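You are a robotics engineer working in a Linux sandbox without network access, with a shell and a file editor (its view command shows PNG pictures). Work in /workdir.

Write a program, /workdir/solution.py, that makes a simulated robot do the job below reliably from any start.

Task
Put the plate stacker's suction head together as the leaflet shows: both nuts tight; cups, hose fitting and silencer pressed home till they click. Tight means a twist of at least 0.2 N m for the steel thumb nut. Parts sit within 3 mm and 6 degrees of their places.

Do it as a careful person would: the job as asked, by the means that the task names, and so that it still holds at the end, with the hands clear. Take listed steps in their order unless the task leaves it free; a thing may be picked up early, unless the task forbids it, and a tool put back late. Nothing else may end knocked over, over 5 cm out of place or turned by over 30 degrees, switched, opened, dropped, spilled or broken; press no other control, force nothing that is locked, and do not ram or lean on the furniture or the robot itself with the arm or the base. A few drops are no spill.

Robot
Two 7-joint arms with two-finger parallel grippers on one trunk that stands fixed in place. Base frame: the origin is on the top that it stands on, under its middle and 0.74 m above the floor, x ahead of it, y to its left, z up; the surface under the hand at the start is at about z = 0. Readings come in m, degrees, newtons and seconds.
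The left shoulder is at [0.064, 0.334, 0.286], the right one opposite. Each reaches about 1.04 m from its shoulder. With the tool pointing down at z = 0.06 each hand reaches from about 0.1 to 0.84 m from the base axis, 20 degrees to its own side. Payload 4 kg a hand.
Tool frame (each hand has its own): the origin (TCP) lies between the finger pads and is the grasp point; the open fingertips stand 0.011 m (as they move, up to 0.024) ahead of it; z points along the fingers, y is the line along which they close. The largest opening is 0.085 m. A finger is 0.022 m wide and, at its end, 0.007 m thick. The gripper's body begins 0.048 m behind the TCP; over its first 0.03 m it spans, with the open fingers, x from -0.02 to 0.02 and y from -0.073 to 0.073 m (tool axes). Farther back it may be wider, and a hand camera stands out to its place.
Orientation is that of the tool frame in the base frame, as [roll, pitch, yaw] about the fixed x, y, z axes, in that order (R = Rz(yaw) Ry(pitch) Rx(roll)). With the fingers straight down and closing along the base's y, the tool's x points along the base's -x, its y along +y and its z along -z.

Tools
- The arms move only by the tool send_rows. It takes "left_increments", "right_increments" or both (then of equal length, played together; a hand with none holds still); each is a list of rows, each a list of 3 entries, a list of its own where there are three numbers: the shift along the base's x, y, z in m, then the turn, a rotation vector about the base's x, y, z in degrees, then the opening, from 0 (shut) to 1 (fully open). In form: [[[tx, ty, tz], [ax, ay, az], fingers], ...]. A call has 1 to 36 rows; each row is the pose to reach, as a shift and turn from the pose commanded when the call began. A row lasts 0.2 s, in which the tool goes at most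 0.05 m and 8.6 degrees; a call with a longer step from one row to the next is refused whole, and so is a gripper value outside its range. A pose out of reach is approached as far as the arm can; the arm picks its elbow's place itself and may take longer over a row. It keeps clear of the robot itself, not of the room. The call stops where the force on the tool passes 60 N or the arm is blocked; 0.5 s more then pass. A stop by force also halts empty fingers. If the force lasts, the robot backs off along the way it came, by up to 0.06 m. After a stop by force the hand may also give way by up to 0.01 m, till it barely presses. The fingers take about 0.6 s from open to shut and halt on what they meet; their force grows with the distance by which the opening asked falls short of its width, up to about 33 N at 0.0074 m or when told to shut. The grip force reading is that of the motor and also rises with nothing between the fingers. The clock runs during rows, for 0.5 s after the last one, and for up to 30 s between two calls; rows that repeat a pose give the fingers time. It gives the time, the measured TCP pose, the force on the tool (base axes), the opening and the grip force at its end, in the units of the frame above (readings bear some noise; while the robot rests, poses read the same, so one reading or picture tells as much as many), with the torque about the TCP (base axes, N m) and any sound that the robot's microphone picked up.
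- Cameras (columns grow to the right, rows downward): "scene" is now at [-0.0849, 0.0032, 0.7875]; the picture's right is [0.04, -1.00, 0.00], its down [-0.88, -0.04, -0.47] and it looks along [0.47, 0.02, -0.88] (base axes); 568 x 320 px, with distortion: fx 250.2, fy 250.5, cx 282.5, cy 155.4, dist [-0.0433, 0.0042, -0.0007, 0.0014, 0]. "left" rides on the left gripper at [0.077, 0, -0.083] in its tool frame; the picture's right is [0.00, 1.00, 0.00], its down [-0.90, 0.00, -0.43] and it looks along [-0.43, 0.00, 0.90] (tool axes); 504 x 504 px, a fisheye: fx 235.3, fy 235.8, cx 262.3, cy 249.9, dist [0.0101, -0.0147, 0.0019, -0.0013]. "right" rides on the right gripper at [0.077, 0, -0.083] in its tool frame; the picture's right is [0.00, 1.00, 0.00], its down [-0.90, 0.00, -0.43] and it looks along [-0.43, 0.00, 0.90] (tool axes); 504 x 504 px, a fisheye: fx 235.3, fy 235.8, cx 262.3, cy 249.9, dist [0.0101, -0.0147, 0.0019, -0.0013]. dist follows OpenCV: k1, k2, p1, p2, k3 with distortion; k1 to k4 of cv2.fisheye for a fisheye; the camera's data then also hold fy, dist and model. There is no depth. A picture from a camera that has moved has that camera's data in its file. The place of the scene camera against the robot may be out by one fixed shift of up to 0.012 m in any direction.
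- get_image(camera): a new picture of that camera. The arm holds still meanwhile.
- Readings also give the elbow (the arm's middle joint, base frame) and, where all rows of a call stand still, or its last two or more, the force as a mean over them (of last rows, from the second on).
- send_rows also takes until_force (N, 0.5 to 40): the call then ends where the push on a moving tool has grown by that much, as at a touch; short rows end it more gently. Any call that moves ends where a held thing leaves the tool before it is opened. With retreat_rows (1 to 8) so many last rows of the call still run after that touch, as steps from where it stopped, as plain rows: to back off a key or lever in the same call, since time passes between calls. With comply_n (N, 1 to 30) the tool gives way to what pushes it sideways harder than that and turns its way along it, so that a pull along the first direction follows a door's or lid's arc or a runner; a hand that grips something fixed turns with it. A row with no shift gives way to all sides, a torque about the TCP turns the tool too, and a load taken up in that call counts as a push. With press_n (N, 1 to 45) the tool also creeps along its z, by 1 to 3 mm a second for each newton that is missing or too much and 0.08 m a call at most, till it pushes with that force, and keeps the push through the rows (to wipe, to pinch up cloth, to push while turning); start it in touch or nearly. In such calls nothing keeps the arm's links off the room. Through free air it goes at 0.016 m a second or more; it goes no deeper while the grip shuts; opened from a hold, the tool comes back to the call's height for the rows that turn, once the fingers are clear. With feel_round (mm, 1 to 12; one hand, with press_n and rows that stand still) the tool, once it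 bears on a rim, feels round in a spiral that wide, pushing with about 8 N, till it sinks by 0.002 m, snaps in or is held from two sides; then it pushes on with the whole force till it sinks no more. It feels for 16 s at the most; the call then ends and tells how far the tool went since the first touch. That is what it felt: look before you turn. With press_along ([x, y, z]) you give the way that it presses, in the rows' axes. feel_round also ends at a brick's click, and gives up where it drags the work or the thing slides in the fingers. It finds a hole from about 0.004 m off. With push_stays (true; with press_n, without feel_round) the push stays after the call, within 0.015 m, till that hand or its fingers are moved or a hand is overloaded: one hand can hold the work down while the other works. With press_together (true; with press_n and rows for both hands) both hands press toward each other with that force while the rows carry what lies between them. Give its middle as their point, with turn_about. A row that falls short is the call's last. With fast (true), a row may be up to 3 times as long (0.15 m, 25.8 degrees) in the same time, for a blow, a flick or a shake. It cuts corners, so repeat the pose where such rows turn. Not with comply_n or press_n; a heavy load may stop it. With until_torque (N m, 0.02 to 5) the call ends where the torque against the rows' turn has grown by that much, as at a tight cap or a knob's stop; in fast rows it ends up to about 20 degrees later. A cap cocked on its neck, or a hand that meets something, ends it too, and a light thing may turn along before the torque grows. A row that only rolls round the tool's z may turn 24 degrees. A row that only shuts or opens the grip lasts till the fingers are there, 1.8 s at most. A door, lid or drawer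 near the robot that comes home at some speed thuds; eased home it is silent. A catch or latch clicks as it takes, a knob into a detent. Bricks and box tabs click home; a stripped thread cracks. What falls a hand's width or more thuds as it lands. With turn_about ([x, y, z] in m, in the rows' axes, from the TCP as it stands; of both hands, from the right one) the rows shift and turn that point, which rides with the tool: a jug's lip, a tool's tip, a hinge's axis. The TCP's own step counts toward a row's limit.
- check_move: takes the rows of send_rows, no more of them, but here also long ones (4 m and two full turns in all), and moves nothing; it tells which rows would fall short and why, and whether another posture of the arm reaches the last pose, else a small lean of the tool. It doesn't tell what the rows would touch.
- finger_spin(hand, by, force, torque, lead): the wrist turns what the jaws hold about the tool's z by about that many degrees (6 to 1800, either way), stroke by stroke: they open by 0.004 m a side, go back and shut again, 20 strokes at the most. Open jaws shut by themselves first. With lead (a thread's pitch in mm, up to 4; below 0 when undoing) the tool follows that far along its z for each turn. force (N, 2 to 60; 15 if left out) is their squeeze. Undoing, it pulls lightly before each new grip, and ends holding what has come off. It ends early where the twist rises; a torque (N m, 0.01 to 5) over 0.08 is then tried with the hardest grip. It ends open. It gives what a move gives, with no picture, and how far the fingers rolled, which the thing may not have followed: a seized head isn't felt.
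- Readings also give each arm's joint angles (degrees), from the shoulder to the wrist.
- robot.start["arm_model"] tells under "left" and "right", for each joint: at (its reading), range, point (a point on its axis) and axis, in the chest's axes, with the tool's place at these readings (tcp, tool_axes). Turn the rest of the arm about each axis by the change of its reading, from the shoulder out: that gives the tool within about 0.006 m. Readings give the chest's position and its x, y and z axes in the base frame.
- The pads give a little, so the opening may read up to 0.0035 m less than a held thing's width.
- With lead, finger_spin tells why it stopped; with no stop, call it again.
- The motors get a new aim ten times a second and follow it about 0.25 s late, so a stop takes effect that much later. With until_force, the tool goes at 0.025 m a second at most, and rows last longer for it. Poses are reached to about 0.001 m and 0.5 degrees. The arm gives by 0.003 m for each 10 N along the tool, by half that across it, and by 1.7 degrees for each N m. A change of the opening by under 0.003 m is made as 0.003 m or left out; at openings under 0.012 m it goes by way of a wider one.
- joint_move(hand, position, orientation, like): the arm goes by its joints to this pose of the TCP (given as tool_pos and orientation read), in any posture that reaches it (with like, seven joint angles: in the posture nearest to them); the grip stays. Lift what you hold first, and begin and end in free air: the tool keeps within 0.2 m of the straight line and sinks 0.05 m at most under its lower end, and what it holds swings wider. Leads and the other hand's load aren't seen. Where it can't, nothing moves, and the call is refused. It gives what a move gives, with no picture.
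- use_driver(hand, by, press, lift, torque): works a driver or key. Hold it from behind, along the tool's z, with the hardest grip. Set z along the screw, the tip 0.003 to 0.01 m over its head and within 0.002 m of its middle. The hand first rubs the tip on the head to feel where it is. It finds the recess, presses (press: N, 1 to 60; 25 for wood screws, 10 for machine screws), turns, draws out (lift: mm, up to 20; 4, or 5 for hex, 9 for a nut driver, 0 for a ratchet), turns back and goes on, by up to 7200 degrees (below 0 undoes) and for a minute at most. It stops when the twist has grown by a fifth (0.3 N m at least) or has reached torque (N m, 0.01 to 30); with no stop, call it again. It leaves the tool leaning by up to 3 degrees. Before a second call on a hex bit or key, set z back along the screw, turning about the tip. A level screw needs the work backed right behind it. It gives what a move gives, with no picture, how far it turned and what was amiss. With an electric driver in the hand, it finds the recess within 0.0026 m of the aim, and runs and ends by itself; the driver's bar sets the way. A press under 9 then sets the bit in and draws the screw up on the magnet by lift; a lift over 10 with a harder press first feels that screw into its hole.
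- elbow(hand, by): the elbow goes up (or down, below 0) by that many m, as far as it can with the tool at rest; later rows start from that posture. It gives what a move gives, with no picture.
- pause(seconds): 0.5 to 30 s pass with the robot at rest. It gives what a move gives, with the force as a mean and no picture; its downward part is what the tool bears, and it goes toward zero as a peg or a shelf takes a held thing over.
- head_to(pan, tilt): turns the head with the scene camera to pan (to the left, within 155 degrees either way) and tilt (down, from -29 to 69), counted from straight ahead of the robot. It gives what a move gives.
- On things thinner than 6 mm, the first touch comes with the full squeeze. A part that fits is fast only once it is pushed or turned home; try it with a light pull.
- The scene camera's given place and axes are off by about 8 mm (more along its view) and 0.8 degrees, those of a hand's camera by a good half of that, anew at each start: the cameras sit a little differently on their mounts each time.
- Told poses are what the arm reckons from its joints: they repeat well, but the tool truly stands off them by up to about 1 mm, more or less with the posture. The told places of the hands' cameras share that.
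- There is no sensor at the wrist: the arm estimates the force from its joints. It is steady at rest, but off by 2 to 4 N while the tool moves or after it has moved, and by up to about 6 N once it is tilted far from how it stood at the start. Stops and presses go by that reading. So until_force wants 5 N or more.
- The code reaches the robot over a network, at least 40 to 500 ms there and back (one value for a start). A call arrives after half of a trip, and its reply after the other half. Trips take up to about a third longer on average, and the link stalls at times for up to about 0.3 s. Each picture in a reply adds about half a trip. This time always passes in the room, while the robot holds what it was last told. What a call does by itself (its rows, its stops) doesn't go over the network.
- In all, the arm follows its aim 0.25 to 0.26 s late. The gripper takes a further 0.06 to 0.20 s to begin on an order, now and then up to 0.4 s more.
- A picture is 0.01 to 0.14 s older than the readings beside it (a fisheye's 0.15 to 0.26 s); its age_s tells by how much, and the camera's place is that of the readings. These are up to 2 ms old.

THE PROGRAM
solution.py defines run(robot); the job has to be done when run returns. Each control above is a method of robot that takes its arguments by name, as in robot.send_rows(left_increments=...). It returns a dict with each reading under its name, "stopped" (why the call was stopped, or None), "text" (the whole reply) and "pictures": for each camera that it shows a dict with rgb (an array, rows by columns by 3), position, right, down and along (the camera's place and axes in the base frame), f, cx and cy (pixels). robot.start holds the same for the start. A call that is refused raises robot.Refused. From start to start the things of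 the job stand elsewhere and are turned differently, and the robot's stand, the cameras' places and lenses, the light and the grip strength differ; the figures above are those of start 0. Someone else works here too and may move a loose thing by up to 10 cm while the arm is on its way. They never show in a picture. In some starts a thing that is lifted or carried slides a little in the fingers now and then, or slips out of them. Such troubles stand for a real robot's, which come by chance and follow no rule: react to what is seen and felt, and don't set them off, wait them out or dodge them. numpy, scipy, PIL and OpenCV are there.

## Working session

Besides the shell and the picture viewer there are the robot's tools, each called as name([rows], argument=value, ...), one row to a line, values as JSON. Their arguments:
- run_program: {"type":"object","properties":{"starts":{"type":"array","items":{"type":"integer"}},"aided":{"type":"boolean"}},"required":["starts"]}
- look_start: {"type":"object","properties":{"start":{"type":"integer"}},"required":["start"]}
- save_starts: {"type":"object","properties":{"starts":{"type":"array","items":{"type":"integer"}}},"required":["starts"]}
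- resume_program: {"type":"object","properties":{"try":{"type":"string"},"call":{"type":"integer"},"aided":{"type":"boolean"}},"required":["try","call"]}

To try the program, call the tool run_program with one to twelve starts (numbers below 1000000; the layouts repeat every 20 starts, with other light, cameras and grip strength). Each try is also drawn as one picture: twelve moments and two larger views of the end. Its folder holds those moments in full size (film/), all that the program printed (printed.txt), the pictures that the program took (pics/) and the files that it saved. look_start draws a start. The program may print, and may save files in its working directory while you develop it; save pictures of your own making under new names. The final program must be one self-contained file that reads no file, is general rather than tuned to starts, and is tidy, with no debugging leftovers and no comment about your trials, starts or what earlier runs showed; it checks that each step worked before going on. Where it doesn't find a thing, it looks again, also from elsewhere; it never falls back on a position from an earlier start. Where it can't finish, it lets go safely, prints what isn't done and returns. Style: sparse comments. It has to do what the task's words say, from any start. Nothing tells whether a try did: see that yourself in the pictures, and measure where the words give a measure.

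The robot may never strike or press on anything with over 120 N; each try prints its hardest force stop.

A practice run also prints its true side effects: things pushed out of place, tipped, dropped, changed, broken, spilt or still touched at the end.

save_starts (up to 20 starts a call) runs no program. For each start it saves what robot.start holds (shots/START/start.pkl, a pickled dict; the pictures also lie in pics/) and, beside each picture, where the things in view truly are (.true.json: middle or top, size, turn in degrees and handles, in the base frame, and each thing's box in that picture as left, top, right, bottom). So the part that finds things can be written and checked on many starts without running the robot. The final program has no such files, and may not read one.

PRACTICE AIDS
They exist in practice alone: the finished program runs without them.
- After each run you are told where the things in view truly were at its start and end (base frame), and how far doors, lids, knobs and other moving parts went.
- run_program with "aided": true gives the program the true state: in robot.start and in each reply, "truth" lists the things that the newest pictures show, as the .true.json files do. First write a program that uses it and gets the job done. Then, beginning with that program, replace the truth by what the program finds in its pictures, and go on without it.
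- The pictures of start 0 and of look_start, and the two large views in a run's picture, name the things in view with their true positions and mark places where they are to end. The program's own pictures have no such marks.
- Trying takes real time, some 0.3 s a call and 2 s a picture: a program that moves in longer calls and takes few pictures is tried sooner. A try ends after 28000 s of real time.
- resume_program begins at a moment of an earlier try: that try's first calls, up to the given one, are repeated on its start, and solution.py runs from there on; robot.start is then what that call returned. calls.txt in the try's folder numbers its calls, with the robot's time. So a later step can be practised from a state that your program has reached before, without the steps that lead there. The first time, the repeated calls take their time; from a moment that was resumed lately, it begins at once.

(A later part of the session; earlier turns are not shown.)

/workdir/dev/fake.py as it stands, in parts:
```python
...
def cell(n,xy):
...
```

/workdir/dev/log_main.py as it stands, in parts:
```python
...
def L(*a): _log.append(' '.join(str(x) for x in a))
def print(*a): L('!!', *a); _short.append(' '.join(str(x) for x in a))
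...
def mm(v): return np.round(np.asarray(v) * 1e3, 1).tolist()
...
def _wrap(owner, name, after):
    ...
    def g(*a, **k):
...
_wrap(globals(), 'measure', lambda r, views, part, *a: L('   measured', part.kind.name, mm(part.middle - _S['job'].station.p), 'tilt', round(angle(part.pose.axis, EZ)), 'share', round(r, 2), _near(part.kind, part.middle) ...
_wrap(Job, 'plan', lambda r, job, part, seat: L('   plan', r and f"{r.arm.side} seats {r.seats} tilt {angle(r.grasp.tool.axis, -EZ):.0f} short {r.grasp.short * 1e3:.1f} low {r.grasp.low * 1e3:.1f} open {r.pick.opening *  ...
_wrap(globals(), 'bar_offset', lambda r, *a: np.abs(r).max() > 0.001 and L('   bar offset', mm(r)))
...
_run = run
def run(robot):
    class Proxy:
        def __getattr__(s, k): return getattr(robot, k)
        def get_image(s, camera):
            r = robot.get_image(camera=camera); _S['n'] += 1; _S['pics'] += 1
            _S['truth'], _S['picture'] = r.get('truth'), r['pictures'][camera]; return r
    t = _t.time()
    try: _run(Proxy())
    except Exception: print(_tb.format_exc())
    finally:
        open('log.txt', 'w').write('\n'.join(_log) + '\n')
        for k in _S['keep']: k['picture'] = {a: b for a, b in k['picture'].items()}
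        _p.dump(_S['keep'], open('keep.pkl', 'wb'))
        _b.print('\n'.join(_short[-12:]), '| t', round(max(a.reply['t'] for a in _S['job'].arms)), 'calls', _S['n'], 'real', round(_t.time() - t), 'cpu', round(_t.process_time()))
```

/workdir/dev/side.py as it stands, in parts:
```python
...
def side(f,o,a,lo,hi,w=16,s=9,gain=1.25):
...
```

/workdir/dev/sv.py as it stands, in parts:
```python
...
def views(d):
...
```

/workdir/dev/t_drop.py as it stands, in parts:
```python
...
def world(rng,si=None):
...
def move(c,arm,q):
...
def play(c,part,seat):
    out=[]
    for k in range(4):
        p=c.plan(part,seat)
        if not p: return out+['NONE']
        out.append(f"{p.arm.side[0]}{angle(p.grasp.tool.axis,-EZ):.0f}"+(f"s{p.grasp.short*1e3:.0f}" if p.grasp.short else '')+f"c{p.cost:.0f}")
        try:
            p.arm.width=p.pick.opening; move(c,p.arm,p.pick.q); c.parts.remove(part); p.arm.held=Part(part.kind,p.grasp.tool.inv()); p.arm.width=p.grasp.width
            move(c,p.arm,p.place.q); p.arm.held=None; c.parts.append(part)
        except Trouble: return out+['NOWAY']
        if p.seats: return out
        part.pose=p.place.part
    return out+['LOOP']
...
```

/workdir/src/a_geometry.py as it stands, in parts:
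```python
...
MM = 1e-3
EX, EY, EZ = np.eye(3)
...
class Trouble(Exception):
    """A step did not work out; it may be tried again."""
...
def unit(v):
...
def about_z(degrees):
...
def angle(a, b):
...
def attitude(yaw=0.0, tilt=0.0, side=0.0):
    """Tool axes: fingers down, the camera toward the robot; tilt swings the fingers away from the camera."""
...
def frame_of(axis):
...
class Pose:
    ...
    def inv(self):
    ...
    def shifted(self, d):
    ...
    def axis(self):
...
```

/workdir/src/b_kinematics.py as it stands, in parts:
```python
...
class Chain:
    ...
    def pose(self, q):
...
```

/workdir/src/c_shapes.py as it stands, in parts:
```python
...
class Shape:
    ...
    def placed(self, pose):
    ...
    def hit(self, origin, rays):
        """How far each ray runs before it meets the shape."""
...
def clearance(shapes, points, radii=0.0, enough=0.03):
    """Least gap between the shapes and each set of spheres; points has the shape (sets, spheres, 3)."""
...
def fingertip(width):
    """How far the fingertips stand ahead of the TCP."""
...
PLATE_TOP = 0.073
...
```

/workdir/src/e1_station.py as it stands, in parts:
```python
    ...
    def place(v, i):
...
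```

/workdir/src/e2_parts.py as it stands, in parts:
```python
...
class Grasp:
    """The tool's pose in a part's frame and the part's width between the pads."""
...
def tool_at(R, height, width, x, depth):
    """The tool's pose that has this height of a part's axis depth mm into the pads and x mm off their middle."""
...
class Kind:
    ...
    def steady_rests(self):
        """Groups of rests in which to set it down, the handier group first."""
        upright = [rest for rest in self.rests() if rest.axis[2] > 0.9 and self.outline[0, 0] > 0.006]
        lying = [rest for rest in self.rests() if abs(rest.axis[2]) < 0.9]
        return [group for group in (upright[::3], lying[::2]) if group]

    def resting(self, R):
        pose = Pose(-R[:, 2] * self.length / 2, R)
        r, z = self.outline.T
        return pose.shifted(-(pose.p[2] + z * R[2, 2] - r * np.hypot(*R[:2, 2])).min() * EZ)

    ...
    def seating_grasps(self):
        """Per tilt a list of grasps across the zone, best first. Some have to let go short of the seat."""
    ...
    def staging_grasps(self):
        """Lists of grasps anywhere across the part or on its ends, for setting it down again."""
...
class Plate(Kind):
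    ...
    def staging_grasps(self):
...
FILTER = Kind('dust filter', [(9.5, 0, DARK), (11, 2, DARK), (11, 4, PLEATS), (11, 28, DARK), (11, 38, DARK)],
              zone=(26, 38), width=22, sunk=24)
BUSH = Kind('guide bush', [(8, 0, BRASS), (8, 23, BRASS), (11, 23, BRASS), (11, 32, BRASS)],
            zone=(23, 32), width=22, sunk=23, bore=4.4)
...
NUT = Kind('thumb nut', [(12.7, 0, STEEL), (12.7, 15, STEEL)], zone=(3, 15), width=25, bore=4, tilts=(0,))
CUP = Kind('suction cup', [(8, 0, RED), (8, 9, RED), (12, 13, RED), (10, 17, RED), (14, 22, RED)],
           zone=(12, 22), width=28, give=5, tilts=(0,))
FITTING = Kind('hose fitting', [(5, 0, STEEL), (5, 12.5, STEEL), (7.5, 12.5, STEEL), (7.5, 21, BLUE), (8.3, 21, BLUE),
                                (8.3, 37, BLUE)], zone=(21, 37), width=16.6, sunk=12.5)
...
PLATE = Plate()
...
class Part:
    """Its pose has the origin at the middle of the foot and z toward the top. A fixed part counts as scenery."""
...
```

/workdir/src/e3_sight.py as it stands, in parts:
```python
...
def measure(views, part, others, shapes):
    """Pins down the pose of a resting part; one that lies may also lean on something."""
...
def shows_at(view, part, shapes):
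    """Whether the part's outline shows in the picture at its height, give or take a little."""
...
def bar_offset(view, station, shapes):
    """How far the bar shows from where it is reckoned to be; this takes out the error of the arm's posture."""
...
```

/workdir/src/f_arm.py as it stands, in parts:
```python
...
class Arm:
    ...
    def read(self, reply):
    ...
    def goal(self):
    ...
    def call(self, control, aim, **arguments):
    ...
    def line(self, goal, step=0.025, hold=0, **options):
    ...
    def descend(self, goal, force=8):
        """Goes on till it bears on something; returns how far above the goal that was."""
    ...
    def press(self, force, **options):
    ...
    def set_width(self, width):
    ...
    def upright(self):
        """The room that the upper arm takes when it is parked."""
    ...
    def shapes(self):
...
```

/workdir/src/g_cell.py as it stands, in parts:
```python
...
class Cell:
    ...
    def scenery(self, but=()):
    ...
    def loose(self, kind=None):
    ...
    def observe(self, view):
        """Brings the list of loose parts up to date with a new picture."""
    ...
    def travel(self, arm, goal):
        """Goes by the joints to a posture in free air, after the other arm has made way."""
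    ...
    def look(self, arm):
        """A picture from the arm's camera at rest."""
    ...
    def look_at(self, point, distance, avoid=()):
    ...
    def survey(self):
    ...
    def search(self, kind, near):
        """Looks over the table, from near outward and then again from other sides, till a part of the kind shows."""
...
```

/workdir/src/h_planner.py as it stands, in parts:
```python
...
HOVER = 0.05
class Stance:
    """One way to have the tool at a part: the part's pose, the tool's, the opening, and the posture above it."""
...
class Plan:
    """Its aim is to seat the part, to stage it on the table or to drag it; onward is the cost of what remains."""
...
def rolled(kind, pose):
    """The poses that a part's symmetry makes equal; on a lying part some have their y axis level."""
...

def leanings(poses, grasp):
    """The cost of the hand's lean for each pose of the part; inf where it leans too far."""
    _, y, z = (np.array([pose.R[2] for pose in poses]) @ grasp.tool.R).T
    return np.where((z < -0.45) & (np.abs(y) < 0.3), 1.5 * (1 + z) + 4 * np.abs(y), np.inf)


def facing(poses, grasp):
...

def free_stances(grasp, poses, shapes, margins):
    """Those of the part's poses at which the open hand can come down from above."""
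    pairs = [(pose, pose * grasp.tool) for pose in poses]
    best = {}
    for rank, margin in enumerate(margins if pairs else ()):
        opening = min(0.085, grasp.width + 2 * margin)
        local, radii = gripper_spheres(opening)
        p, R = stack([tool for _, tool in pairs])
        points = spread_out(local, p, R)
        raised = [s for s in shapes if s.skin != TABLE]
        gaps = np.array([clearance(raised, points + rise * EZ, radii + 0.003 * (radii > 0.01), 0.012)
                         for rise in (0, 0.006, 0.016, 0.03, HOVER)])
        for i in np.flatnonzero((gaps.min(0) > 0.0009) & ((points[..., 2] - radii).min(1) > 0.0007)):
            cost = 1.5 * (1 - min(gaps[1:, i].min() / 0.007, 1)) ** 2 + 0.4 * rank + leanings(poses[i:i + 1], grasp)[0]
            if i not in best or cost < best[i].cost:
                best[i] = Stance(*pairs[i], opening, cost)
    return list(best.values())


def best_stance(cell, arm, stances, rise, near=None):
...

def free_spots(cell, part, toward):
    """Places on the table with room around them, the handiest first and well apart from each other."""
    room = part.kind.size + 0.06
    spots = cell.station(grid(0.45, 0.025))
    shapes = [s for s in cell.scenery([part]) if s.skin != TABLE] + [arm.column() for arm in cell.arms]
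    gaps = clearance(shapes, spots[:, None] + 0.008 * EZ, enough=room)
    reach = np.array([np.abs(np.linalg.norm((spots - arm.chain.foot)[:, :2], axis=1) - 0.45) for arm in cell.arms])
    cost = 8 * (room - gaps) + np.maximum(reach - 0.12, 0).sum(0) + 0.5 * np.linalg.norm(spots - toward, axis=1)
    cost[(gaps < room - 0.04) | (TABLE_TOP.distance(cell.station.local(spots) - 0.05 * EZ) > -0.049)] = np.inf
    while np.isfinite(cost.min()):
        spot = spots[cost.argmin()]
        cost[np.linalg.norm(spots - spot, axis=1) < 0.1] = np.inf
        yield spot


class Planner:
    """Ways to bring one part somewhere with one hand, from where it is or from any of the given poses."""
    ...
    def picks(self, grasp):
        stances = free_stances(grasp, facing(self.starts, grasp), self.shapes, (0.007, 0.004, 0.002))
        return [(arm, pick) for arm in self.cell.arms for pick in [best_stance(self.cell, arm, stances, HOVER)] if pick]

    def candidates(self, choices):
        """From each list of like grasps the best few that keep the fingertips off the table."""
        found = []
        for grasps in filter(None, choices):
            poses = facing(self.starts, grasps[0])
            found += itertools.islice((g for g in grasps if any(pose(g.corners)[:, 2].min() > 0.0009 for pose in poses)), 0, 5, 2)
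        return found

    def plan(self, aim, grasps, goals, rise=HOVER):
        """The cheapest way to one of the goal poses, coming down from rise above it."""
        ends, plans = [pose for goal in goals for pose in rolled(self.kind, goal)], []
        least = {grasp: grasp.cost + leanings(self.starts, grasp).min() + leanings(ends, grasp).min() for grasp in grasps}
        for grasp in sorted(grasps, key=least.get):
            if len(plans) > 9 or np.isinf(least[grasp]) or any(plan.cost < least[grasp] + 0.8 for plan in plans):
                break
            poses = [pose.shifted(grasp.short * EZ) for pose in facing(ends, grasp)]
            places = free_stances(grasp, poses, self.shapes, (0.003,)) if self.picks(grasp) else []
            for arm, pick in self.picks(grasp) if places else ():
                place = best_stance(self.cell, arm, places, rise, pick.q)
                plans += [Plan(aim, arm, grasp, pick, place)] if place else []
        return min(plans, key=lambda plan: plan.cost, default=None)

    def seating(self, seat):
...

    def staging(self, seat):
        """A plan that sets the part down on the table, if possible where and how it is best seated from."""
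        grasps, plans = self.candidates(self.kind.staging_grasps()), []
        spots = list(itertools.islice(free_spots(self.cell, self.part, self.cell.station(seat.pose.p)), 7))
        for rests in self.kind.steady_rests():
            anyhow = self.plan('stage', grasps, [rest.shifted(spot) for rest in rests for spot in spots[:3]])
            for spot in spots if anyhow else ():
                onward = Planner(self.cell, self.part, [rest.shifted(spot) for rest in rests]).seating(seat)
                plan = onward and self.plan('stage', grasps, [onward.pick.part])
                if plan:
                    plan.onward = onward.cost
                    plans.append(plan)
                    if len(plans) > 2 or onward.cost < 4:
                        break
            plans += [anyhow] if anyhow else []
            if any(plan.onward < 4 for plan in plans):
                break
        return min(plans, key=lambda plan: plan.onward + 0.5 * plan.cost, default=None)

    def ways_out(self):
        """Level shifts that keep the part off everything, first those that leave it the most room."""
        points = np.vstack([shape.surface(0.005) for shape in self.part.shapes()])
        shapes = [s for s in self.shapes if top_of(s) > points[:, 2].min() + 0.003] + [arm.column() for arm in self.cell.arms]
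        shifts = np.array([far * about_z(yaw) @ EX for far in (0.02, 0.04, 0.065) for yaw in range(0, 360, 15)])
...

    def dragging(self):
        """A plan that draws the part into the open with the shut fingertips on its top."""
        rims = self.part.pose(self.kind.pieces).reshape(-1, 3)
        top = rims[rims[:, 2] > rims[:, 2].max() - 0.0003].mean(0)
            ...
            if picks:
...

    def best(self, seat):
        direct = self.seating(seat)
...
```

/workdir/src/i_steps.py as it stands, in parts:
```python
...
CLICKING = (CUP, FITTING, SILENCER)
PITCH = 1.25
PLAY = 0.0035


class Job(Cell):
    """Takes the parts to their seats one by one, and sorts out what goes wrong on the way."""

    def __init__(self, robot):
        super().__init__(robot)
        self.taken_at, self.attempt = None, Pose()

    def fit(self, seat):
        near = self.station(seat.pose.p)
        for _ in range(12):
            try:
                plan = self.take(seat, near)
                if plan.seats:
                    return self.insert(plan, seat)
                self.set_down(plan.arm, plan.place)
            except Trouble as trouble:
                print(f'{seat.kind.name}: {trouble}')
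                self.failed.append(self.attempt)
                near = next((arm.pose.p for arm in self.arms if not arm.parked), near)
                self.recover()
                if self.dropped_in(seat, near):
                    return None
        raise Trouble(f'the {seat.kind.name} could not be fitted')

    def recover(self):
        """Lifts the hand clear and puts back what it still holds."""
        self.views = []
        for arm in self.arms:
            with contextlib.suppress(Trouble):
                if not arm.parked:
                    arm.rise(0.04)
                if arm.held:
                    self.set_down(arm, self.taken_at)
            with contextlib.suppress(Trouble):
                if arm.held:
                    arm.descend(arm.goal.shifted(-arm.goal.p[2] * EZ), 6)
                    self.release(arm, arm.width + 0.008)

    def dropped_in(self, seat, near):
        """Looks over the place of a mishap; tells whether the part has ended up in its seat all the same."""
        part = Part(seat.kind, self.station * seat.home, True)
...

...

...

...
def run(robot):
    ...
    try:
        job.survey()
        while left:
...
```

```bash
cd /workdir && python - <<'E'
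def edit(p,*pairs):
    s=open(p).read()
    for a,b in pairs:
        assert a in s,(p,a)
        s=s.replace(a,b)
    open(p,'w').write(s)
s=open('src/h_planner.py').read()
a=s.index("        rims = self.part.pose(self.kind.pieces)"); b=s.index("    def best(self")
s=s[:a]+'''        body, heights = self.part.shapes(), np.arange(0.003, self.kind.length, 0.005)
        above = self.part.pose(heights[:, None] * EZ) * (1, 1, 0) + EZ
        tops = {tuple(np.round(p - (min(s.hit(p, -EZ) for s in body) - 0.0012) * EZ, 4)) for p in above}
        poses = [Pose(top, about_z(yaw)) for top in tops for yaw in range(0, 360, 15)]
        for shift, tilt in itertools.product(self.ways_out()[:12], (0, 25, -25, 45)):
            grasp = Grasp(tool_at(attitude(0, tilt), 0.0, 0.0, -11 * np.sign(tilt), 0), 0.0)
            stances = free_stances(grasp, [s.part for s in free_stances(grasp, poses, body)], self.shapes, shift=shift)
            for stance in stances:
                stance.cost += 30 * np.linalg.norm(stance.part.p - self.part.middle)
            arm, pick = best_hand(self.cell, stances)
            if pick:
                return Plan('drag', arm, grasp, pick, Stance(self.part.pose.shifted(shift), pick.tool.shifted(shift), 0.0, 0.0))
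        return None

'''+s[b:]
open('src/h_planner.py','w').write(s)
edit('src/h_planner.py',
('''def free_stances(grasp, poses, shapes, margins):
    """Those of the part's poses at which the open hand can come down from above."""
    pairs = [(pose, pose * grasp.tool) for pose in poses]
    best = {}
''','''def free_stances(grasp, poses, shapes, margins=(0.0,), shift=None):
    """Those of the part's poses at which the hand, open by a margin, can come down from above and go on by shift."""
    pairs, best = [(pose, pose * grasp.tool) for pose in poses], {}
    way = [rise * EZ for rise in (0, 0.006, 0.016, 0.03, HOVER)]
    way += [] if shift is None else [*np.linspace(0.2 * shift, shift, 5), shift + 0.02 * EZ, shift + HOVER * EZ]
'''),
('''np.array([clearance(raised, points + rise * EZ, radii + 0.003 * (radii > 0.01), 0.012)
                         for rise in (0, 0.006, 0.016, 0.03, HOVER)])''','''np.array([clearance(raised, points + offset, radii + 0.003 * (radii > 0.01), 0.012) for offset in way])'''),
('''def free_spots(''','''def best_hand(cell, stances):
    options = [(arm, stance) for arm in cell.arms for stance in [best_stance(cell, arm, stances, HOVER)] if stance]
    return min(options, key=lambda option: option[1].cost + option[0].parked, default=(None, None))


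def free_spots('''))
s=open('src/i_steps.py').read()
s=s[:s.index("class Job(Cell):")]+'''class Job(Cell):
    """Takes the parts to their seats one by one, and sorts out what goes wrong on the way."""

    def __init__(self, robot):
        super().__init__(robot)
        self.taken_at, self.attempt = None, Pose()

    def begin(self):
        for _ in range(3):
            try:
                return self.survey()
            except Trouble as trouble:
                print(f'survey: {trouble}')
                self.recover()
        raise Trouble('the station could not be measured')

    def fit(self, seat):
        near = self.station(seat.pose.p)
        if seat.kind is PLATE:
            self.plate.fixed = False
        for _ in range(TRIES):
            try:
                plan = self.approach(seat, near)
                near = plan.place.part.p
                if plan.aim == 'drag':
                    self.drag(plan)
                    continue
                self.grip(plan, seat.kind)
                if plan.aim == 'seat':
                    return self.insert(plan, seat)
                self.set_down(plan.arm, plan.place)
            except Trouble as trouble:
                print(f'{seat.kind.name}: {trouble}')
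                self.failed.append(self.attempt)
                near = next((arm.pose.p for arm in self.arms if not arm.parked), near)
                self.recover()
                if self.dropped_in(seat, near):
                    return None
        raise Trouble(f'the {seat.kind.name} could not be fitted')

    def recover(self):
        """Lifts the hand clear and puts back what it still holds."""
        self.views = []
        for arm in self.arms:
            with contextlib.suppress(Trouble):
                if not arm.parked:
                    arm.rise(0.04)
                if arm.held:
                    self.set_down(arm, self.taken_at)
            with contextlib.suppress(Trouble):
                if arm.held:
                    arm.descend(arm.goal.shifted(-arm.goal.p[2] * EZ), 6)
                    self.release(arm, arm.width + 0.008 + 2 * arm.held.kind.give)

    def dropped_in(self, seat, near):
        """Looks over the place of a mishap; where the part is in its seat all the same, it is finished there."""
        part = Part(seat.kind, self.station * seat.home, True)
        view = self.look_at(near * (1, 1, 0), 0.25)
        if view and np.linalg.norm((near - part.middle)[:2]) < 0.06:
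            heights = np.arange(0, seat.pose.p[2] - seat.home.p[2] + 0.001, 0.0035)
            if any(shows_at(view, Part(seat.kind, part.pose.shifted(z * EZ)), self.scenery(self.loose())) for z in heights):
                self.parts = [p for p in self.parts if p.fixed or np.linalg.norm((p.middle - part.middle)[:2]) > 0.012]
                with contextlib.suppress(Trouble):
                    if seat.kind is NUT:
                        self.retighten(part)
                    self.push_home(part)
        return part.fixed

    def choose(self, seat, near):
        """A part for the seat and a plan for it; one that seems out of the fingers' reach gets a closer look."""
        self.search(seat.kind, near)
        for part in sorted(self.loose(seat.kind), key=lambda part: np.linalg.norm(part.middle - self.station.p)):
            plan = Planner(self, part).best(seat)
            if not plan and self.look_at(part.middle, 0.2, [view.cam.p for view in self.views[:2]]):
                part = self.measured(seat.kind, part.middle)
                plan = Planner(self, part).best(seat)
            if plan:
                return plan, part
            self.parts.remove(part)
        raise Trouble('none was found that can be taken')

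    def measured(self, kind, place):
        part = next((part for part in self.loose(kind) if np.linalg.norm(part.middle - place) < 0.012), None)
        if not part:
            raise Trouble('it is not where it was seen')
        part.sure = True
        measure(self.views, part, [other for other in self.loose() if other is not part], self.scenery([part]))
        return part

    def hover(self, arm, stance):
        self.attempt = stance.tool
        if not arm.held and arm.width > stance.opening + 0.003:
            arm.set_width(stance.opening)
        self.travel(arm, stance.q)
        if not arm.held and arm.width < stance.opening - 0.001:
            arm.set_width(stance.opening)

    def approach(self, seat, near):
        """Goes over a part, measures it from close by and plans anew."""
        plan, part = self.choose(seat, near)
        for _ in range(3):
            arm = plan.arm
            self.hover(arm, plan.pick)
            self.observe(self.look(arm))
            part = self.measured(seat.kind, part.middle)
            plan = Planner(self, part).best(seat)
            if not plan:
                self.parts.remove(part)
                raise Trouble('there is no way to take it')
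            if plan.arm is arm and np.abs(plan.pick.q - arm.q).max() < 0.6:
                break
        self.hover(plan.arm, plan.pick)
        self.parts.remove(part)
        return plan

    def drag(self, plan):
        arm, start, end = plan.arm, plan.pick.tool, plan.place.tool
        arm.line(start.shifted(0.03 * EZ), 0.012)
        if abs(arm.descend(start.shifted(-0.007 * EZ)) - 0.005) > 0.004:
            raise Trouble('the fingertips did not meet its top')
        end = Pose(np.r_[end.p[:2], arm.pose.p[2] - 0.0015], end.R)
        arm.line(end.shifted((start.p - end.p) * (1, 1, 0)))
        arm.line(end, 0.004, until_force=25)
        arm.rise(HOVER)
        self.views = []

    def grip(self, plan, kind):
        arm, stance, grasp = plan.arm, plan.pick, plan.grasp
        arm.line(stance.tool.shifted(0.03 * EZ), 0.012)
        if arm.descend(stance.tool, 10) > 0.002:
            raise Trouble('the fingers met something on the way down')
        arm.line(stance.tool, hold=1)
        arm.set_width(0)
        if not 0.75 * grasp.width - 0.002 - kind.give < arm.width < grasp.width + 0.003:
            arm.set_width(stance.opening)
            raise Trouble('the fingers did not close on it')
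        arm.held, self.taken_at = Part(kind, grasp.tool.inv()), stance
        arm.rise(HOVER)

    def release(self, arm, opening):
        arm.held = None
        arm.set_width(opening)
        arm.rise(HOVER)

    def set_down(self, arm, stance):
        part = Part(arm.held.kind, stance.part)
        self.hover(arm, stance)
        arm.line(stance.tool.shifted(0.03 * EZ), 0.012)
        arm.descend(stance.tool.shifted(-0.002 * EZ), 6)
        self.release(arm, stance.opening)
        self.parts.append(part)
        self.views = []

    def insert(self, plan, seat):
        arm, kind, short = plan.arm, seat.kind, plan.grasp.short
        self.hover(arm, plan.place)
        view = self.look(arm)
        view.robot += [shape.placed(arm.pose) for shape in arm.held.shapes()]
        tool = plan.place.tool.shifted(bar_offset(view, self.station, self.scenery()))
        arm.snapped = False
        left = self.lower(arm, tool, seat.depth - short)
        if left > PLAY and (kind is PLATE or seat.depth - short - left < 0.008):
            arm.rise(seat.depth)
            raise Trouble('it did not go in')
        for force in (12, 18, 24, 30) if kind in CLICKING and not short else ():
            if not arm.snapped:
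                arm.press(force)
        if kind is NUT:
            self.tighten(arm, arm.pose.shifted(-0.001 * EZ))
        self.release(arm, plan.place.opening)
        part = Part(kind, self.station * seat.home, True)
        seen = shows_at(self.look(arm), part, self.scenery())
        if seen and (arm.snapped if kind in CLICKING else left < PLAY):
            part.fixed = True
            self.parts.append(part)
        else:
            self.push_home(part, arm.snapped)

    def lower(self, arm, tool, depth):
        """Lowers the held part, feeling for the hole where it bears early. Returns how much of the way is left."""
        arm.line(tool.shifted((depth + 0.012) * EZ), 0.01, hold=1)
        for reach in (4, 4, 8):
            below = Pose(np.r_[arm.goal.p[:2], tool.p[2] - 0.002], tool.R)
            if arm.descend(below) < PLAY + 0.002 or arm.snapped:
                break
            arm.press(10, feel_round=reach)
        return 0.0 if arm.snapped else arm.pose.p[2] - tool.p[2]

    def tighten(self, arm, tool):
        """Spins the nut down till the twist has risen twice running. The hand creeps, so it is set back between calls."""
        lowest, rises = PLATE_TOP + 0.0055 + fingertip(NUT.width), 0
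        arm.held = None
        for _ in range(12):
            reply = arm.call('finger_spin', None, hand=arm.side, by=720, lead=PITCH, torque=TWIST)
            rises = rises + 1 if 'twist' in str(reply['stopped']) else 0
            arm.set_width(NUT.width + 0.012)
            if rises == 2:
                return
            tool.p[2] = max(lowest, tool.p[2] - abs(reply['fingers rolled']) / 360 * PITCH * MM)
            arm.line(tool, 0.004)
        raise Trouble('it does not get tight')

    def retighten(self, part):
        arm, stance = self.over(part, Grasp(tool_at(attitude(), 0.006, NUT.width, 0, 0), NUT.width), 0.006)
        if arm.descend(stance.tool) > 0.002:
            raise Trouble('the fingers met something on the way down')
        self.tighten(arm, arm.pose)
        arm.rise(HOVER)

    def over(self, part, grasp, margin):
        """Brings a hand close over a part in its seat."""
        arm, stance = best_hand(self, free_stances(grasp, rolled(part.kind, part.pose), self.scenery(), (margin,)))
        if not stance:
            raise Trouble('its top is out of reach')
        self.hover(arm, stance)
        arm.line(stance.tool.shifted(0.03 * EZ), 0.012)
        return arm, stance

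    def push_home(self, part, clicked=False):
        """Presses on the top of a part in its seat with the shut fingers, and feels whether it is at its height."""
        arm, stance = self.over(part, Grasp(tool_at(attitude(), part.kind.length, 0.0, 0, 0), 0.0), 0.0)
        arm.snapped = clicked or part.kind not in CLICKING
        height = arm.descend(stance.tool.shifted(-0.006 * EZ)) - 0.006
        for force in (14, 22, 30, 38):
            if -PLAY < height and (not arm.snapped or height > 0.002 and force < 20):
                arm.press(force)
                height = arm.pose.p[2] - stance.tool.p[2]
        arm.rise(HOVER + max(0.0, -height))
        if height < -PLAY:
            raise Trouble('it is not in its seat')
        self.parts.append(part)
        if height > 0.0025 or not arm.snapped and height > 0.0008:
            part.pose = part.pose.shifted(height * EZ)
            raise Trouble('it does not go home')
        part.fixed = True


'''+s[s.index("def run(robot):"):].replace("job.survey()","job.begin()")
s=s.replace("PITCH = 1.25\n","PITCH = 1.25\nTWIST = 0.45\n").replace("PLAY = 0.0035\n","PLAY = 0.0035\nTRIES = 20\n")
open('src/i_steps.py','w').write(s)
edit('dev/log_main.py',("_wrap(Job, 'plan', lambda r, job, part, seat: L('   plan', r and f\"{r.arm.side} seats {r.seats}","_wrap(Planner, 'best', lambda r, planner, seat: L('   plan', r and f\"{r.arm.side} {r.aim}"),
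("cost {r.cost:.1f}\"))","cost {r.cost:.1f}\" + (f' onward {r.onward:.1f} to {mm(r.place.part.p - planner.cell.station.p)} {r.place.part.axis.round(1)}' if r.aim != 'seat' else '')))"))
edit('dev/t_drop.py',("p=c.plan(part,seat)","p=Planner(c,part).best(seat)"),("if p.seats: return out","if p.aim=='seat': return out"),
('''f"{p.arm.side[0]}{angle''','''f"{'DRAG' if p.aim=='drag' else ''}{p.arm.side[0]}{angle'''),
("            p.arm.width=p.pick.opening;","            if p.aim=='drag':\n                p.arm.width=0; move(c,p.arm,p.pick.q); part.pose=p.place.part; out[-1]+=f'>{np.linalg.norm(p.place.tool.p-p.pick.tool.p)*1e3:.0f}'; continue\n            p.arm.width=p.pick.opening;"),
("for k in range(4):","for k in range(5):"))
E
./build.sh dev/log_main.py && time dev/par.sh dev/t_drop.py "0 60" "60 120" > /tmp/drop.txt; grep -c . /tmp/drop.txt; grep 'NO\|LOOP\|Error\|DRAG\|line' /tmp/drop.txt
```

```text
Still running in the background as job /tmp/bash_jobs.1000/ab124fceea58 (pid 4598).
```

```bash
sleep 120; cat /tmp/a.txt /tmp/b.txt | sed 's/, /,/g' | awk '{t=$NF; sub("s","",t); if (t>8 || /NO|LOOP|DRAG|rror/) print}'; wc -l /tmp/a.txt /tmp/b.txt
```

```text
5 [290,-40] n cup [62,-218,11] ax[-0.0,-0.0,-1.0] DRAGr0c1>40 DRAGr0c0>20 DRAGr0c0>20 DRAGr0c0>20 DRAGr0c0>20 LOOP 44s
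9 [240,110] n cup [150,189,11] ax[-0.0,-0.0,-1.0] DRAGl0c1>65 DRAGl0c0>20 DRAGl0c0>20 DRAGl0c0>20 DRAGl0c0>20 LOOP 43s
13 [290,-190] n cup [-63,280,43] ax[-0.0,-0.0,-1.0] DRAGl0c1>20 DRAGl0c0>20 DRAGl0c0>20 DRAGl0c0>20 DRAGl0c0>20 LOOP 67s
17 [240,-90] n cup [-74,100,11] ax[-0.9,-0.2,0.3] l75c1 l75c0 l75c0 l75c0 l75c0 LOOP 68s
28 [290,-40] n cup [-149,-377,11] ax[-0.0,-0.0,-1.0] NONE 9s
31 [240,210] tting [1,163,8] ax[-1.0,-0.3,0.0] DRAGr0c1>65 l90c2 l30c3 18s
33 [290,-190]  stem [-74,86,8] ax[0.3,-1.0,-0.1] l105c3 l40c5 9s
36 [190,-240]  bush [-23,167,10] ax[-0.9,0.5,0.1] DRAGr0c1>65 l90c1 l30s5c3 12s
50 [240,-90] n cup [171,-216,11] ax[-0.0,-0.0,-1.0] DRAGr0c1>20 DRAGr0c0>20 DRAGr0c0>20 DRAGr0c0>20 DRAGr0c0>20 LOOP 39s
51 [190,-240] encer [-84,256,8] ax[-0.5,0.9,0.0] DRAGl0c2>65 r90c3 r30s5c4 16s
64 [240,210] encer [-52,318,40] ax[0.3,1.0,0.0] l90c2 l30s5c4 9s
69 [290,-140] b nut [113,186,13] ax[-0.7,-0.7,0.0] l90c2 l90c0 l90c0 l90c0 l90c0 LOOP 20s
84 [290,-40] n cup [141,-224,11] ax[-0.0,-0.0,-1.0] DRAGr0c1>20 DRAGr0c0>20 DRAGr0c0>20 DRAGr0c0>20 DRAGr0c0>20 LOOP 46s
96 [290,-190] n cup [117,-261,11] ax[-0.9,-0.2,0.3] r60c2 r0c0 9s
113 [290,60]  bush [62,-22,10] ax[-0.0,-1.0,0.1] r75c3 r30s5c3 9s
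119 [240,110] encer [-107,230,8] ax[-0.7,-0.7,0.0] DRAGr25c2>65 l120c2 l30s5c4 16s
  60 /tmp/a.txt
  60 /tmp/b.txt
 120 total
```

```bash
cd /workdir && python - <<'E'
def edit(p,*pairs):
    s=open(p).read()
    for a,b in pairs:
        assert a in s,(p,a)
        s=s.replace(a,b)
    open(p,'w').write(s)
s=open('src/h_planner.py').read()
a=s.index("    def staging(self, seat):"); b=s.index("    def ways_out(self")
s=s[:a]+'''    def setting_down(self, goals):
        return self.plan('stage', self.candidates(self.kind.staging_grasps()), goals)

    def staging(self, seat):
        """A plan that sets the part down on the table where and how it is best seated from, or else stood up from."""
        spots = list(itertools.islice(free_spots(self.cell, self.part, self.cell.station(seat.pose.p)), 7))
        plans, (upright, lying) = [], self.kind.steady_rests()
        for rests in (upright, lying):
            anyhow = self.setting_down([rest.shifted(spot) for rest in rests for spot in spots[:3]])
            for spot in spots if anyhow else ():
                there = Planner(self.cell, self.part, [rest.shifted(spot) for rest in rests])
                onward = there.seating(seat) or rests is lying and there.setting_down([rest.shifted(spot) for rest in upright])
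                plan = onward and self.setting_down([onward.pick.part])
                if plan:
                    plan.onward = onward.cost + 4 * (onward.aim == 'stage')
                    plans.append(plan)
                    if plan.onward < 4 or len(plans) > 2:
                        return min(plans, key=lambda plan: plan.onward + 0.5 * plan.cost)
        return min(plans, key=lambda plan: plan.onward + 0.5 * plan.cost, default=anyhow)

'''+s[b:]
s=s.replace("""        ends, plans = [pose for goal in goals for pose in rolled(self.kind, goal)], []
""","""        ends, plans = [pose for goal in goals for pose in rolled(self.kind, goal)], []
""").replace("for grasp in grasps}\n        for grasp in sorted(grasps, key=least.get):","for grasp in grasps if ends}\n        for grasp in sorted(least, key=least.get):")
open('src/h_planner.py','w').write(s)
edit('src/e2_parts.py',('''        """Groups of rests in which to set it down, the handier group first."""''','''        """The upright and the lying rests in which it may be set down."""'''),
("return [group for group in (upright[::3], lying[::2]) if group]","return upright[::3], lying[::2]"))
E
./build.sh dev/log_main.py; cat > /tmp/r5.py <<'E'
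import sys; sys.path.insert(0,'/workdir/dev')
from t_drop import *
c,part,seat=world(np.random.default_rng(5)); c.parts=[part]
spot=c.station((0.14,0,0))
for kind,a,b in ((CUP,'inv','lying'),(CUP,'lying','up'),(NUT,'lying','up'),(FILTER,'inv','lying'),(BUSH,'inv','lying'),(FITTING,'inv','lying'),(BUSH,'lying','up'),(FILTER,'lying','up')):
    R={'inv':[r for r in kind.rests() if r.axis[2]<-.9],'up':[r for r in kind.rests() if r.axis[2]>.9],'lying':[r for r in kind.rests() if abs(r.axis[2])<.9][::2]}
    part.kind=kind; A=Planner(c,part,[r.shifted(spot) for r in R[a]]); B=Planner(c,part,[r.shifted(spot) for r in R[b]])
    allg=[g for gs in kind.staging_grasps() for g in gs]
    def ok(P,g): return [p for p in facing(P.starts,g)[:40] if p(g.corners)[:,2].min()>.0009]
    both=[g for g in allg if ok(A,g) and ok(B,g)]
    cand=A.candidates(kind.staging_grasps())
    t=time.time(); plan=A.setting_down([r.shifted(spot) for r in R[b]])
    print(kind.name,a,b,'both',len(both),'of cand',sum(g in cand for g in both),sorted({round(angle(g.tool.axis,-EZ)*np.sign(g.tool.axis[0]+1e-9)) for g in both}),plan and (round(plan.cost,1),round(plan.grasp.cost,1),round(angle(plan.grasp.tool.axis,-EZ))),round(time.time()-t,1))
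E
python /tmp/r5.py
```

```text
suction cup inv lying both 2 of cand 0 [-120, 120] None 2.9
suction cup lying up both 77 of cand 34 [-60, -30, 30, 45, 60] (np.float64(1.8), np.float64(0.1), 30) 1.2
thumb nut lying up both 10 of cand 3 [-60, -30, 30, 45, 60] (np.float64(2.6), np.float64(0.5), 45) 7.0
dust filter inv lying both 86 of cand 25 [-150, -120, 120, 135, 150] (np.float64(2.2), np.float64(0.1), 135) 6.2
guide bush inv lying both 15 of cand 7 [-120, 120, 135] (np.float64(3.1), np.float64(0.8), 120) 5.9
hose fitting inv lying both 18 of cand 2 [-120, 120] (np.float64(2.2), np.float64(0.1), 120) 9.7
guide bush lying up both 63 of cand 36 [-60, -30, 30, 45, 60] (np.float64(1.9), np.float64(0.0), 45) 1.4
dust filter lying up both 93 of cand 63 [-60, -30, 30, 45, 60] (np.float64(2.1), np.float64(0.0), 60) 1.5
```

```bash
cd /workdir && python - <<'E'
def edit(p,*pairs):
    s=open(p).read()
    for a,b in pairs:
        assert a in s,(p,a)
        s=s.replace(a,b)
    open(p,'w').write(s)
s=open('src/h_planner.py').read()
a=s.index("def leanings("); b=s.index("def free_stances(")
s=s[:a]+'''def verticals(poses):
    return np.array([np.r_[pose.R[2], pose.p[2]] for pose in poses]).reshape(-1, 4)


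def leanings(ups, grasp):
    """The cost of the hand's lean for each of the part's verticals; inf where it leans too far or meets the table."""
    _, y, z = (ups[:, :3] @ grasp.tool.R).T
    low = (ups[:, :3] @ grasp.corners.T).min(1) + ups[:, 3]
    return np.where((z < -0.45) & (np.abs(y) < 0.3) & (low > 0.0009), 1.5 * (1 + z) + 4 * np.abs(y), np.inf)


'''+s[b:]
a=s.index("    def candidates(self"); b=s.index("    def staging(self")
s=s[:a]+'''    def plan(self, aim, choices, goals, rise=HOVER):
        """The cheapest way to one of the goal poses, coming down from rise above it. A few of each list of grasps are tried."""
        ends, least, plans = [pose for goal in goals for pose in rolled(self.kind, goal)], {}, []
        sides = verticals(self.starts), verticals(ends)
        for grasps in choices:
            costs = ((g, g.cost + sum(leanings(ups, g).min(initial=np.inf) for ups in sides)) for g in grasps)
            least.update(itertools.islice((entry for entry in costs if np.isfinite(entry[1])), 0, 5, 2))
        for grasp in sorted(least, key=least.get):
            if len(plans) > 9 or any(plan.cost < least[grasp] + 0.8 for plan in plans):
                break
            poses = [pose.shifted(grasp.short * EZ) for pose in ends]
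            places = free_stances(grasp, poses, self.shapes, (0.003,)) if self.picks(grasp) else []
            for arm, pick in self.picks(grasp) if places else ():
                place = best_stance(self.cell, arm, places, rise, pick.q)
                plans += [Plan(aim, arm, grasp, pick, place)] if place else []
        return min(plans, key=lambda plan: plan.cost, default=None)

    def seating(self, seat):
        return self.plan('seat', self.kind.seating_grasps(), [self.cell.station * seat.pose], seat.rise)

    def setting_down(self, goals):
        return self.plan('stage', self.kind.staging_grasps(), goals)

'''+s[b:]
open('src/h_planner.py','w').write(s)
edit('src/h_planner.py',
("free_stances(grasp, facing(self.starts, grasp), self.shapes","free_stances(grasp, self.starts, self.shapes"),
("    pairs, best = [(pose, pose * grasp.tool) for pose in poses], {}\n","""    leans = leanings(verticals(poses), grasp)
    pairs, best = [(poses[i], poses[i] * grasp.tool) for i in np.flatnonzero(np.isfinite(leans))], {}
"""),
("0.4 * rank + leanings(poses[i:i + 1], grasp)[0]","0.4 * rank + leans[np.isfinite(leans)][i]"),
("self.kind.steady_rests()\n","self.kind.steady_rests()\n        let_go = [self.kind.tipped(rest) for rest in lying] if self.part.pose.axis[2] < -0.7 else lying\n"),
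("""        for rests in (upright, lying):
            anyhow = self.setting_down([rest.shifted(spot) for rest in rests for spot in spots[:3]])
""","""        for rests, goals in ((upright, upright), (lying, let_go)):
            anyhow = self.setting_down([goal.shifted(spot) for goal in goals for spot in spots[:3]])
"""),
("""                plan = onward and self.setting_down([onward.pick.part])
""","""                if not onward:
                    continue
                i = np.argmax([rest.axis @ onward.pick.part.axis for rest in rests])
                plan = self.setting_down([goals[i].shifted(spot)])
"""))
edit('src/e2_parts.py',('''    def resting(self, R):''','''    def tipped(self, rest):
        """The pose, on the way from standing on its head, from which it falls into a lying rest."""
        return self.resting(frame_of(unit(rest.axis * (1, 1, 0)) - 0.3 * EZ))

    def resting(self, R):'''))
edit('dev/t_drop.py',("        part.pose=p.place.part\n","""        part.pose=p.place.part
        if -0.5<part.pose.axis[2]<-0.2: part.pose=max(part.kind.rests(),key=lambda r:r.axis@part.pose.axis).shifted(part.middle*(1,1,0))
"""))
E
./build.sh dev/log_main.py; time timeout 560 dev/par.sh dev/t_drop.py "0 60" "60 120" > /tmp/drop.txt;  cat /tmp/a.txt /tmp/b.txt | sed 's/, /,/g' | awk '{t=$NF; sub("s","",t); if (t>8 || /NO|LOOP|DRAG|rror|line/) print}'; wc -l /tmp/a.txt /tmp/b.txt
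```

```text
10 [240,-90] encer [-109,21,8] ax[0.3,-1.0,0.0] l90c1 r30s5c4 9s
27 [290,-140] n cup [-51,388,11] ax[0.9,-0.2,0.3] r90c5 r30c1 r0c0 9s
31 [240,210] tting [1,163,8] ax[-1.0,-0.3,0.0] DRAGr0c1>65 l90c2 l30c3 11s
36 [190,-240]  bush [-23,167,10] ax[-0.9,0.5,0.1] DRAGr0c1>65 l90c1 l30s5c3 8s
51 [190,-240] encer [-84,256,8] ax[-0.5,0.9,0.0] DRAGl0c2>65 r90c3 r30s5c4 11s
69 [290,-140] b nut [113,186,13] ax[-0.7,-0.7,0.0] l90c2 l30c2 l0c0 9s
101 [190,-240] encer [50,-161,8] ax[0.7,0.7,0.0] r90c3 r30s5c4 9s
119 [240,110] encer [-107,230,8] ax[-0.7,-0.7,0.0] DRAGr25c2>65 l120c2 l30s5c4 12s
  60 /tmp/a.txt
  60 /tmp/b.txt
 120 total
real	5m29.524s
user	9m40.871s
sys	0m3.597s
```

```bash
cd /workdir; ls; wc -l src/*.py dev/*.py; cat build.sh
```

```text
build.sh
dev
pics
runs
shots
solution.py
src
start0
    84 src/a_geometry.py
    82 src/b_kinematics.py
   157 src/c_shapes.py
   153 src/d_camera.py
    86 src/e1_station.py
   175 src/e2_parts.py
   303 src/e3_sight.py
    97 src/f_arm.py
   260 src/g_cell.py
   189 src/h_planner.py
   285 src/i_steps.py
    27 dev/base.py
    12 dev/brief.py
    26 dev/colours.py
     9 dev/fake.py
    62 dev/fit1.py
    14 dev/fit2.py
    16 dev/fit3.py
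    18 dev/fit4.py
    48 dev/geo.py
    25 dev/kp.py
    68 dev/log_main.py
    15 dev/mont.py
    73 dev/phys2_main.py
    74 dev/phys3_main.py
    63 dev/phys_main.py
    20 dev/plane.py
    23 dev/side.py
    38 dev/simple.py
    28 dev/survey_main.py
    19 dev/sv.py
    40 dev/t_det.py
    58 dev/t_drop.py
    17 dev/t_f.py
    13 dev/t_g.py
    10 dev/t_leaf.py
    12 dev/t_map.py
    18 dev/t_plan.py
    26 dev/t_plan2.py
     8 dev/t_rough.py
    18 dev/x_main.py
  2769 total
#!/bin/bash
cd /workdir && cat src/*.py $1 > solution.py && python -c "import solution"
```

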